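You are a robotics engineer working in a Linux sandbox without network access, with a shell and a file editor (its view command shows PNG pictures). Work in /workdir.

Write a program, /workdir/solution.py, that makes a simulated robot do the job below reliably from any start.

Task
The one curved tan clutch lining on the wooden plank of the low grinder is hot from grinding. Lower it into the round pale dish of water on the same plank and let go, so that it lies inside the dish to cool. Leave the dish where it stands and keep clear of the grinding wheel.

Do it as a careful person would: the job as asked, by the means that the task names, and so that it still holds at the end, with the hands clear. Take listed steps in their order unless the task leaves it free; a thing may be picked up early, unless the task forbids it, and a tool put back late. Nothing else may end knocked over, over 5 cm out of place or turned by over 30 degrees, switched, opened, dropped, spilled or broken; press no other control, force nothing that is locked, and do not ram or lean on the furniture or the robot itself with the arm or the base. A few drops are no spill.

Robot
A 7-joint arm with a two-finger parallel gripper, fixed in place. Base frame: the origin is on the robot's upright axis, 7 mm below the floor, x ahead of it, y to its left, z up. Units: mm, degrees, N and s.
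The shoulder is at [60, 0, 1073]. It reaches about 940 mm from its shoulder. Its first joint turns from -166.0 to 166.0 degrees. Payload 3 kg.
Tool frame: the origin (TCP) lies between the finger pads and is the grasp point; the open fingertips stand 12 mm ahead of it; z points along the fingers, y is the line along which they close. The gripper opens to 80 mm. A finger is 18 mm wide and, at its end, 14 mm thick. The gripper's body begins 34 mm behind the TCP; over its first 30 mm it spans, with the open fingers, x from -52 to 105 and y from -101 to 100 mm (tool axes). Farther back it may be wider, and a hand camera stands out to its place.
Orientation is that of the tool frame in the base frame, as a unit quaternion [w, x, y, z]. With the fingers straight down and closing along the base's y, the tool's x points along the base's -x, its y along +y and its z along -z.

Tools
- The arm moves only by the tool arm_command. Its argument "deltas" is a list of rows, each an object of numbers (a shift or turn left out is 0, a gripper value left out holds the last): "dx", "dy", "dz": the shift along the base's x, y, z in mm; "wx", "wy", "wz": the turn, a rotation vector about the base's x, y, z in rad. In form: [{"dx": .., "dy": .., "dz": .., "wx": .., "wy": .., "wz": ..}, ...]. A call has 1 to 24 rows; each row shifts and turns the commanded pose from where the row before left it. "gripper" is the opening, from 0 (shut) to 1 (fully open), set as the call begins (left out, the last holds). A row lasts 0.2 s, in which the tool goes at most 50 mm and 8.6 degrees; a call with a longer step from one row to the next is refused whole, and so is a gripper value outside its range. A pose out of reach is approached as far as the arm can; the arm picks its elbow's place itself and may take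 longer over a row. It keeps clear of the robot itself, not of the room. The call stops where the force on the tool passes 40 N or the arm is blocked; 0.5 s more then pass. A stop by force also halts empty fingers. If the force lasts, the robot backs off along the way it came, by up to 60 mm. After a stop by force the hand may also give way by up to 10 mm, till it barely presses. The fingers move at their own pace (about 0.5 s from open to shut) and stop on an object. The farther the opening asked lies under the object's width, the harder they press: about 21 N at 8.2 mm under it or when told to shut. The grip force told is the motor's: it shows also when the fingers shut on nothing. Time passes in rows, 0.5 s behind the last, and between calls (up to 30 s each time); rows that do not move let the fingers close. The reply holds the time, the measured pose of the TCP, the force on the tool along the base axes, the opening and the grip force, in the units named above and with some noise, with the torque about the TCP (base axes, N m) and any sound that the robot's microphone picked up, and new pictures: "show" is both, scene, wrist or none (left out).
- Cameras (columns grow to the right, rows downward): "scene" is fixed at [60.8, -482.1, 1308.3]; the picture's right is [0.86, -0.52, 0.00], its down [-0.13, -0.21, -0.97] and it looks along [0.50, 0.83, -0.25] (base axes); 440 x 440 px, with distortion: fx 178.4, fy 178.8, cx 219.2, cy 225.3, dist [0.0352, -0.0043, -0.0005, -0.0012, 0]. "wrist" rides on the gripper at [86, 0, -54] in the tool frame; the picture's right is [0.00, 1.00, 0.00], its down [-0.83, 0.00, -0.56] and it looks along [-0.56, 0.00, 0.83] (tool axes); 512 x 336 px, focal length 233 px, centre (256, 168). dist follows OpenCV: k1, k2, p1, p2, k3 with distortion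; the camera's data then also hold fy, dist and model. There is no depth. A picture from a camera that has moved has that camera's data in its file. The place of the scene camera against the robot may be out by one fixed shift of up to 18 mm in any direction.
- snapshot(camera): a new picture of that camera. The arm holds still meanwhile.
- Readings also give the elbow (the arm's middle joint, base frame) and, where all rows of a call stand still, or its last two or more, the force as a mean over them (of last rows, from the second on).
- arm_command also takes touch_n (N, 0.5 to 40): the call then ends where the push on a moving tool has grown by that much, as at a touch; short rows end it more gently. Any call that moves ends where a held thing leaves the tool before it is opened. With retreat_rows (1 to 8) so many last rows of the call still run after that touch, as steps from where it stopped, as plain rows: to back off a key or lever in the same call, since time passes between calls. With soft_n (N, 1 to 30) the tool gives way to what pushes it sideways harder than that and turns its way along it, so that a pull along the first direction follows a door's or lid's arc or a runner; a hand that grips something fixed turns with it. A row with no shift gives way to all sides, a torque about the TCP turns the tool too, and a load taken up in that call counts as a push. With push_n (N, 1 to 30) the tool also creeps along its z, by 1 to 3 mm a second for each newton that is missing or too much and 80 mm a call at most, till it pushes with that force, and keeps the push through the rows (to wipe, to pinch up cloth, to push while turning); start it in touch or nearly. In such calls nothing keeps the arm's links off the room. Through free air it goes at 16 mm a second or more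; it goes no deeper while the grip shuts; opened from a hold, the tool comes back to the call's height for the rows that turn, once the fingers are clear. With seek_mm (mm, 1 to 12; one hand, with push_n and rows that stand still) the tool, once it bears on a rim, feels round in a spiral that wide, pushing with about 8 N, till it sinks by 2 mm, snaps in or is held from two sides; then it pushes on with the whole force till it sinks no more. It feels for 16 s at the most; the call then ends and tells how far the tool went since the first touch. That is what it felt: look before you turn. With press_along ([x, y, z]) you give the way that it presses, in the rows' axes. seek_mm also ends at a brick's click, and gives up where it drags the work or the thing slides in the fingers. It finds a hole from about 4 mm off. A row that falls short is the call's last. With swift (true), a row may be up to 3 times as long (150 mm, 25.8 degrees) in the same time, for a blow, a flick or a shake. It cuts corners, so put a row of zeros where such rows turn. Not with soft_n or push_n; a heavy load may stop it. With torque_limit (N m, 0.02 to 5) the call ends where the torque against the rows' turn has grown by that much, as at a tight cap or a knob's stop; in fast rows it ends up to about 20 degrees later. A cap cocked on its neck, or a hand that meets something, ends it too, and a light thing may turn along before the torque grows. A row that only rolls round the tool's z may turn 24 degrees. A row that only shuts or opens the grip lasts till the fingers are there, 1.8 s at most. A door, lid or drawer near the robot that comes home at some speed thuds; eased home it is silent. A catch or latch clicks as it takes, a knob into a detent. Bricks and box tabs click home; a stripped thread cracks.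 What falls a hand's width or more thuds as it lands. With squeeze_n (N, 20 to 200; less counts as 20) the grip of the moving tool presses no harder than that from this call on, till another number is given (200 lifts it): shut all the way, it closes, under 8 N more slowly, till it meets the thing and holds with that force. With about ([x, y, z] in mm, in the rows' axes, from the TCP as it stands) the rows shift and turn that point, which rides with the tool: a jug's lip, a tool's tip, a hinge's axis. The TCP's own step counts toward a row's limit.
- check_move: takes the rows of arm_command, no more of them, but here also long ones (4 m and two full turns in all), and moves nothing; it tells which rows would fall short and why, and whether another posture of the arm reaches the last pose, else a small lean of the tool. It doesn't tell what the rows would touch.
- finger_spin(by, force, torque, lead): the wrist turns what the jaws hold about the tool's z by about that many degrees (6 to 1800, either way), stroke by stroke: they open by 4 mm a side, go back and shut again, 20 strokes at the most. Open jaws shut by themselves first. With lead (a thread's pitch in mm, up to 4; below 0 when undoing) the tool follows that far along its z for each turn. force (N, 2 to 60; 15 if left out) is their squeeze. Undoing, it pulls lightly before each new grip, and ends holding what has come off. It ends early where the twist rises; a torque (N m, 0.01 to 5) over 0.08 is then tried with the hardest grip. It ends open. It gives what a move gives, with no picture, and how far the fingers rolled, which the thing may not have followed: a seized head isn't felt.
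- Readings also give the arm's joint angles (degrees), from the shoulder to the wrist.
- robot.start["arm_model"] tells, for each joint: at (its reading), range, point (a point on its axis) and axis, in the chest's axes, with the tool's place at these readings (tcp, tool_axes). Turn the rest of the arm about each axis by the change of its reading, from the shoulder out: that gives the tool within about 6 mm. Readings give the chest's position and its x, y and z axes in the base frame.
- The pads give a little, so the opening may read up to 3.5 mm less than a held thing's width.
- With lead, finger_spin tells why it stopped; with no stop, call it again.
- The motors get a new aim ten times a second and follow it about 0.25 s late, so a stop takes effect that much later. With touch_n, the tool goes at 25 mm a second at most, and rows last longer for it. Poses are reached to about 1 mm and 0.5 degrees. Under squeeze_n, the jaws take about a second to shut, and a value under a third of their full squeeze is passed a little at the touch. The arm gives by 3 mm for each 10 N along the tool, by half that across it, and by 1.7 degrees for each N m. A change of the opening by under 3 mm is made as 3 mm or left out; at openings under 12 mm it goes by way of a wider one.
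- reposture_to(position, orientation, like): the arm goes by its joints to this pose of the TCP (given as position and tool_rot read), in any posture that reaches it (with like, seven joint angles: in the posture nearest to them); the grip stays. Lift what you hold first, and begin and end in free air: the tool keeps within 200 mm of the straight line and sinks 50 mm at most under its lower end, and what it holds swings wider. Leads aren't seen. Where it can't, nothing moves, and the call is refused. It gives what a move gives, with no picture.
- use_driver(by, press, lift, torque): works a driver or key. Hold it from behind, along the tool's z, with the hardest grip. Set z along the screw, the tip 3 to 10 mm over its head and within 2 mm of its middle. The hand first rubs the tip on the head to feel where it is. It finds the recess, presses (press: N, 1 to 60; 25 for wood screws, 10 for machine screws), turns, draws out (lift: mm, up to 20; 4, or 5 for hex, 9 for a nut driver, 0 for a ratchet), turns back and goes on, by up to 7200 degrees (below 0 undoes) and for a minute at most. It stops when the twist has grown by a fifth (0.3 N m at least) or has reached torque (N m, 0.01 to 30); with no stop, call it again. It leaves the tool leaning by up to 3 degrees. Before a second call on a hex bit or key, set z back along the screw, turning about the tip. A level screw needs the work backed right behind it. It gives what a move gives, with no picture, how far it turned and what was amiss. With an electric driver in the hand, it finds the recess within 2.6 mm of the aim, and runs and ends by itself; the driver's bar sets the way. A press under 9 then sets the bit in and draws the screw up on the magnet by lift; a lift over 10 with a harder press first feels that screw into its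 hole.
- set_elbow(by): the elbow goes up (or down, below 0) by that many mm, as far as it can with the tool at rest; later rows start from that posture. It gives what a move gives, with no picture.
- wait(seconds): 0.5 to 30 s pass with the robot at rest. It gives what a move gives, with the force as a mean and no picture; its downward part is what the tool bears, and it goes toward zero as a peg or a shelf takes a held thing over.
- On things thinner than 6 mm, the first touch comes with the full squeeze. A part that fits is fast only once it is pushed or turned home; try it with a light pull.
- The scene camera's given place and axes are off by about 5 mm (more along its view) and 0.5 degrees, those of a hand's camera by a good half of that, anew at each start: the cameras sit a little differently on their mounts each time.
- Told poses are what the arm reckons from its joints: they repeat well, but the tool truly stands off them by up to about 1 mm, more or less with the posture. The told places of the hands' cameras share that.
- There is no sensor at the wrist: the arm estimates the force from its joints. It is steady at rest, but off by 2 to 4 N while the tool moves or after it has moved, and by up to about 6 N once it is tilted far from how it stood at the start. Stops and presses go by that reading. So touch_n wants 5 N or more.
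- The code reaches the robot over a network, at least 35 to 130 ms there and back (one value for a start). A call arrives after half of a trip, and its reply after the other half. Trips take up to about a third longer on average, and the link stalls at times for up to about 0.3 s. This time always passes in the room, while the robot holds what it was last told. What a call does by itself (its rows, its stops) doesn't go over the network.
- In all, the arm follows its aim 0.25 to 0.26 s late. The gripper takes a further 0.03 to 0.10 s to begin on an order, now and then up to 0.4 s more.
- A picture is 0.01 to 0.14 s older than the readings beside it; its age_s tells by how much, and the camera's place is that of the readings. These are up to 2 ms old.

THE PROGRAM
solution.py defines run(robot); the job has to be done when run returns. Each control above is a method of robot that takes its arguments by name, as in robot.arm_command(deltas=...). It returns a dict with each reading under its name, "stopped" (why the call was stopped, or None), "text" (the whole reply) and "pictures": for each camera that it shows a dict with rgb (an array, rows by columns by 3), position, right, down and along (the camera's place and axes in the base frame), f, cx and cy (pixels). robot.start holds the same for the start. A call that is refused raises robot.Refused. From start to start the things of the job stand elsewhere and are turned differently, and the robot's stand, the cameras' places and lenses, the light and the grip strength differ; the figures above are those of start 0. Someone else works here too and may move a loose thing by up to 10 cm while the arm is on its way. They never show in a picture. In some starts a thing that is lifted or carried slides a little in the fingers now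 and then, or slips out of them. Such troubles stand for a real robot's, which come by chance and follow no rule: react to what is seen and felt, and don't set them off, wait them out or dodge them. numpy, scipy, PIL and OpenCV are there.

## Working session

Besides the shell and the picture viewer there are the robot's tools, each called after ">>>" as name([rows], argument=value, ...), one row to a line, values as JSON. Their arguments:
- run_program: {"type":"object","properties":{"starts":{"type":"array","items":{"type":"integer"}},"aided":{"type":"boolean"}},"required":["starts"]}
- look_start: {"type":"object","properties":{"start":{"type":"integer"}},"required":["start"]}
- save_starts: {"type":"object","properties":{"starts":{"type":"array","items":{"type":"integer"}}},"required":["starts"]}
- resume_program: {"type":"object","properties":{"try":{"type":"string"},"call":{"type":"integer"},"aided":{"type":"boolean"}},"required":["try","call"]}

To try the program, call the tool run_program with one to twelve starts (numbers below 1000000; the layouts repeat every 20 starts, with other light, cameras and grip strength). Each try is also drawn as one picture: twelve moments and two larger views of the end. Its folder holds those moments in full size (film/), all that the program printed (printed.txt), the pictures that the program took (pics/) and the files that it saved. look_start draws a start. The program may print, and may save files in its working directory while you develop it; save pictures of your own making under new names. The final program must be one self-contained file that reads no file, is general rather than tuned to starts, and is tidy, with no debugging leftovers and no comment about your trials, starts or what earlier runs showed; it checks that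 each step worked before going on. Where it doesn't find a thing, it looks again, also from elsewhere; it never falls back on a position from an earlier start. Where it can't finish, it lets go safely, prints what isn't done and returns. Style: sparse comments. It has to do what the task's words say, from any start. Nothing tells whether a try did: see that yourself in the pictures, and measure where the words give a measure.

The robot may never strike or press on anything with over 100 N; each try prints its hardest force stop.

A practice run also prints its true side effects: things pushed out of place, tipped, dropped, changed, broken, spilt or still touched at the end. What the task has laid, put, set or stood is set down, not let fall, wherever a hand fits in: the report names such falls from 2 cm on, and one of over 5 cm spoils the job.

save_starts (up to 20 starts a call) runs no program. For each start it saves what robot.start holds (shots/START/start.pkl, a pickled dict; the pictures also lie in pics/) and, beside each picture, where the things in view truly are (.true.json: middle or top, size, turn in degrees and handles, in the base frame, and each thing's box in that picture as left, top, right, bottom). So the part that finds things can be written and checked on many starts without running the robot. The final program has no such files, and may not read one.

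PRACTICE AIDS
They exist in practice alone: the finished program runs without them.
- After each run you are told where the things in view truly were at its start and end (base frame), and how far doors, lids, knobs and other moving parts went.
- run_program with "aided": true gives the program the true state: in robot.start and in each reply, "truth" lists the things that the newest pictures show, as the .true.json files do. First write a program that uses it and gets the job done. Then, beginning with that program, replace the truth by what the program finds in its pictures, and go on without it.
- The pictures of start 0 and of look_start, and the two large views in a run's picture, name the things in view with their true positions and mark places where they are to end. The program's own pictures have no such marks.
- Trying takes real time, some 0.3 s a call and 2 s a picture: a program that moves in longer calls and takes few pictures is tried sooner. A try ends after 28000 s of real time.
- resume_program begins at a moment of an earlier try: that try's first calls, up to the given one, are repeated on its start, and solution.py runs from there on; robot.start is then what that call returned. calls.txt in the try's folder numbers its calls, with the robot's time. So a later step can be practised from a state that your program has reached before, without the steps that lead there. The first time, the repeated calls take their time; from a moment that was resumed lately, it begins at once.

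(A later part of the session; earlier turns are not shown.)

View /workdir/m0.png

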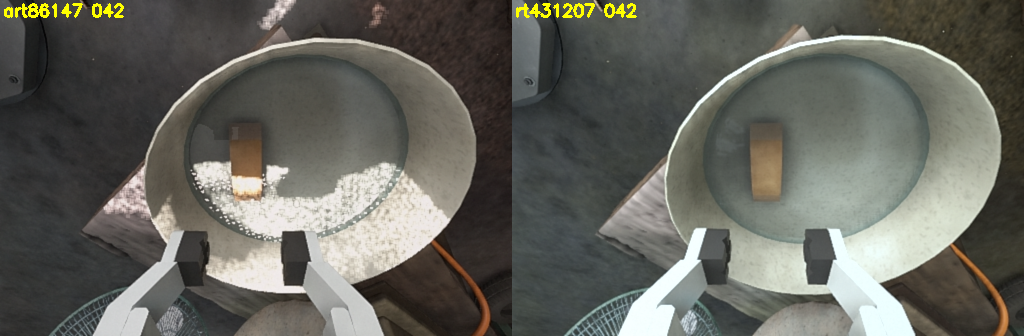

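>>> run_program(starts=[600200,611203,622205,633209,644210,655211,666212,677213,688214,699215,710217,721219])

```text
start 600200: the program ran to its end; ended at 63 s after 36 calls; force stops 0; side effects: none; picture: runs/020_start600200/film.png
truly, at the start (base frame, mm): clutch lining middle [672.0, 227.0, 560.0], turned -35.0 degrees; water dish middle [645.0, 353.0, 579.0], turned -79.0 degrees
truly, at the end (base frame, mm): clutch lining middle [644.0, 356.0, 564.0], turned -37.0 degrees; water dish middle [645.0, 353.0, 579.0], turned -79.0 degrees
truly, parts that move: low grinder wheel turns from 0 (shut) to 360 (open) degrees: -0 at the start, -0 to -0 on the way, -0 at the end; low grinder switch turns from -12 (shut) to 12 (open) degrees: -12 at the start, -12 to -12 on the way, -12 at the end
Done: the lining lies in the dish.

start 611203: the program ran to its end; ended at 61 s after 36 calls; force stops 0; side effects: none; picture: runs/020_start611203/film.png
truly, at the start (base frame, mm): clutch lining middle [706.0, 95.0, 564.0], turned -24.0 degrees; water dish middle [715.0, 221.0, 583.0], turned 170.0 degrees
truly, at the end (base frame, mm): clutch lining middle [713.0, 222.0, 568.0], turned -21.0 degrees; water dish middle [715.0, 221.0, 583.0], turned 170.0 degrees
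truly, parts that move: low grinder wheel turns from 0 (shut) to 360 (open) degrees: -0 at the start, -0 to -0 on the way, -0 at the end; low grinder switch turns from -12 (shut) to 12 (open) degrees: -12 at the start, -12 to -12 on the way, -12 at the end
Done: the lining lies in the dish.

start 622205: the program ran to its end; ended at 39 s after 25 calls; force stops 0; side effects: none; picture: runs/020_start622205/film.png
truly, at the start (base frame, mm): clutch lining middle [552.0, 215.0, 556.0], turned -77.0 degrees; water dish middle [606.0, 323.0, 574.0], turned -42.0 degrees
truly, at the end (base frame, mm): clutch lining middle [606.0, 325.0, 560.0], turned -71.0 degrees; water dish middle [606.0, 323.0, 574.0], turned -42.0 degrees
truly, parts that move: low grinder wheel turns from 0 (shut) to 360 (open) degrees: -0 at the start, -0 to -0 on the way, -0 at the end; low grinder switch turns from -12 (shut) to 12 (open) degrees: -12 at the start, -12 to -12 on the way, -12 at the end
Done: the lining lies in the dish.

start 633209: the program ran to its end; ended at 55 s after 35 calls; force stops 0; side effects: none; picture: runs/020_start633209/film.png
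truly, at the start (base frame, mm): clutch lining middle [628.0, 176.0, 551.0], turned 90.0 degrees; water dish middle [680.0, 307.0, 570.0], turned -131.0 degrees
truly, at the end (base frame, mm): clutch lining middle [676.0, 304.0, 555.0], turned -13.0 degrees; water dish middle [680.0, 307.0, 570.0], turned -131.0 degrees
truly, parts that move: low grinder wheel turns from 0 (shut) to 360 (open) degrees: -0 at the start, -0 to -0 on the way, -0 at the end; low grinder switch turns from -12 (shut) to 12 (open) degrees: -12 at the start, -12 to -12 on the way, -12 at the end
Done: the lining lies in the dish.

start 644210: the program ran to its end; ended at 59 s after 36 calls; force stops 0; side effects: none; picture: runs/020_start644210/film.png
truly, at the start (base frame, mm): clutch lining middle [694.0, 219.0, 564.0], turned 152.0 degrees; water dish middle [672.0, 373.0, 583.0], turned -99.0 degrees
truly, at the end (base frame, mm): clutch lining middle [668.0, 372.0, 568.0], turned 153.0 degrees; water dish middle [672.0, 373.0, 583.0], turned -99.0 degrees
truly, parts that move: low grinder wheel turns from 0 (shut) to 360 (open) degrees: -0 at the start, -0 to -0 on the way, -0 at the end; low grinder switch turns from -12 (shut) to 12 (open) degrees: -12 at the start, -12 to -12 on the way, -12 at the end
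Done: the lining lies in the dish.

start 655211: the program ran to its end; ended at 37 s after 25 calls; force stops 0; side effects: none; picture: runs/020_start655211/film.png
truly, at the start (base frame, mm): clutch lining middle [583.0, 250.0, 547.0], turned -95.0 degrees; water dish middle [647.0, 358.0, 566.0], turned 94.0 degrees
truly, at the end (base frame, mm): clutch lining middle [653.0, 356.0, 551.0], turned 165.0 degrees; water dish middle [647.0, 358.0, 566.0], turned 94.0 degrees
truly, parts that move: low grinder wheel turns from 0 (shut) to 360 (open) degrees: -0 at the start, -0 to -0 on the way, -0 at the end; low grinder switch turns from -12 (shut) to 12 (open) degrees: -12 at the start, -12 to -12 on the way, -12 at the end
Done: the lining lies in the dish.

start 666212: the program ran to its end; ended at 37 s after 25 calls; force stops 0; side effects: none; picture: runs/020_start666212/film.png
truly, at the start (base frame, mm): clutch lining middle [649.0, 213.0, 547.0], turned -24.0 degrees; water dish middle [684.0, 334.0, 566.0], turned 17.0 degrees
truly, at the end (base frame, mm): clutch lining middle [686.0, 334.0, 551.0], turned -26.0 degrees; water dish middle [684.0, 334.0, 566.0], turned 17.0 degrees
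truly, parts that move: low grinder wheel turns from 0 (shut) to 360 (open) degrees: -0 at the start, -0 to -0 on the way, -0 at the end; low grinder switch turns from -12 (shut) to 12 (open) degrees: -12 at the start, -12 to -12 on the way, -12 at the end
Done: the lining lies in the dish.

start 677213: the program ran to its end; ended at 35 s after 24 calls; force stops 0; side effects: none; picture: runs/020_start677213/film.png
truly, at the start (base frame, mm): clutch lining middle [639.0, 68.0, 558.0], turned -62.0 degrees; water dish middle [696.0, 206.0, 577.0], turned -167.0 degrees
truly, at the end (base frame, mm): clutch lining middle [696.0, 207.0, 562.0], turned -34.0 degrees; water dish middle [696.0, 206.0, 577.0], turned -167.0 degrees
truly, parts that move: low grinder wheel turns from 0 (shut) to 360 (open) degrees: -0 at the start, -0 to -0 on the way, -0 at the end; low grinder switch turns from -12 (shut) to 12 (open) degrees: -12 at the start, -12 to -12 on the way, -12 at the end
Done: the lining lies in the dish.

start 688214: the program ran to its end; ended at 65 s after 36 calls; force stops 0; side effects: none; picture: runs/020_start688214/film.png
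truly, at the start (base frame, mm): clutch lining middle [688.0, 166.0, 558.0], turned -138.0 degrees; water dish middle [617.0, 249.0, 577.0], turned -142.0 degrees
truly, at the end (base frame, mm): clutch lining middle [610.0, 250.0, 562.0], turned -151.0 degrees; water dish middle [617.0, 249.0, 577.0], turned -142.0 degrees
truly, parts that move: low grinder wheel turns from 0 (shut) to 360 (open) degrees: -0 at the start, -0 to -0 on the way, -0 at the end; low grinder switch turns from -12 (shut) to 12 (open) degrees: -12 at the start, -12 to -12 on the way, -12 at the end
Done: the lining lies in the dish.

start 699215: the program ran to its end; ended at 41 s after 25 calls; force stops 0; side effects: none; picture: runs/020_start699215/film.png
truly, at the start (base frame, mm): clutch lining middle [675.0, 138.0, 554.0], turned -22.0 degrees; water dish middle [691.0, 272.0, 572.0], turned 18.0 degrees
truly, at the end (base frame, mm): clutch lining middle [691.0, 272.0, 558.0], turned -18.0 degrees; water dish middle [691.0, 272.0, 572.0], turned 18.0 degrees
truly, parts that move: low grinder wheel turns from 0 (shut) to 360 (open) degrees: -0 at the start, -0 to -0 on the way, -0 at the end; low grinder switch turns from -12 (shut) to 12 (open) degrees: -12 at the start, -12 to -12 on the way, -12 at the end
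Done: the lining lies in the dish.

start 710217: the program ran to its end; ended at 57 s after 36 calls; force stops 0; side effects: none; picture: runs/020_start710217/film.png
truly, at the start (base frame, mm): clutch lining middle [662.0, 119.0, 555.0], turned 81.0 degrees; water dish middle [698.0, 242.0, 574.0], turned 167.0 degrees
truly, at the end (base frame, mm): clutch lining middle [693.0, 242.0, 559.0], turned -20.0 degrees; water dish middle [698.0, 242.0, 574.0], turned 167.0 degrees
truly, parts that move: low grinder wheel turns from 0 (shut) to 360 (open) degrees: -0 at the start, -0 to -0 on the way, -0 at the end; low grinder switch turns from -12 (shut) to 12 (open) degrees: -12 at the start, -12 to -12 on the way, -12 at the end
Done: the lining lies in the dish.

start 721219: the program ran to its end; ended at 62 s after 36 calls; force stops 0; side effects: none; picture: runs/020_start721219/film.png
truly, at the start (base frame, mm): clutch lining middle [617.0, 165.0, 547.0], turned -59.0 degrees; water dish middle [661.0, 288.0, 566.0], turned -6.0 degrees
truly, at the end (base frame, mm): clutch lining middle [661.0, 289.0, 551.0], turned -50.0 degrees; water dish middle [661.0, 288.0, 566.0], turned -6.0 degrees
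truly, parts that move: low grinder wheel turns from 0 (shut) to 360 (open) degrees: -0 at the start, -0 to -0 on the way, -0 at the end; low grinder switch turns from -12 (shut) to 12 (open) degrees: -12 at the start, -12 to -12 on the way, -12 at the end
Done: the lining lies in the dish.
```

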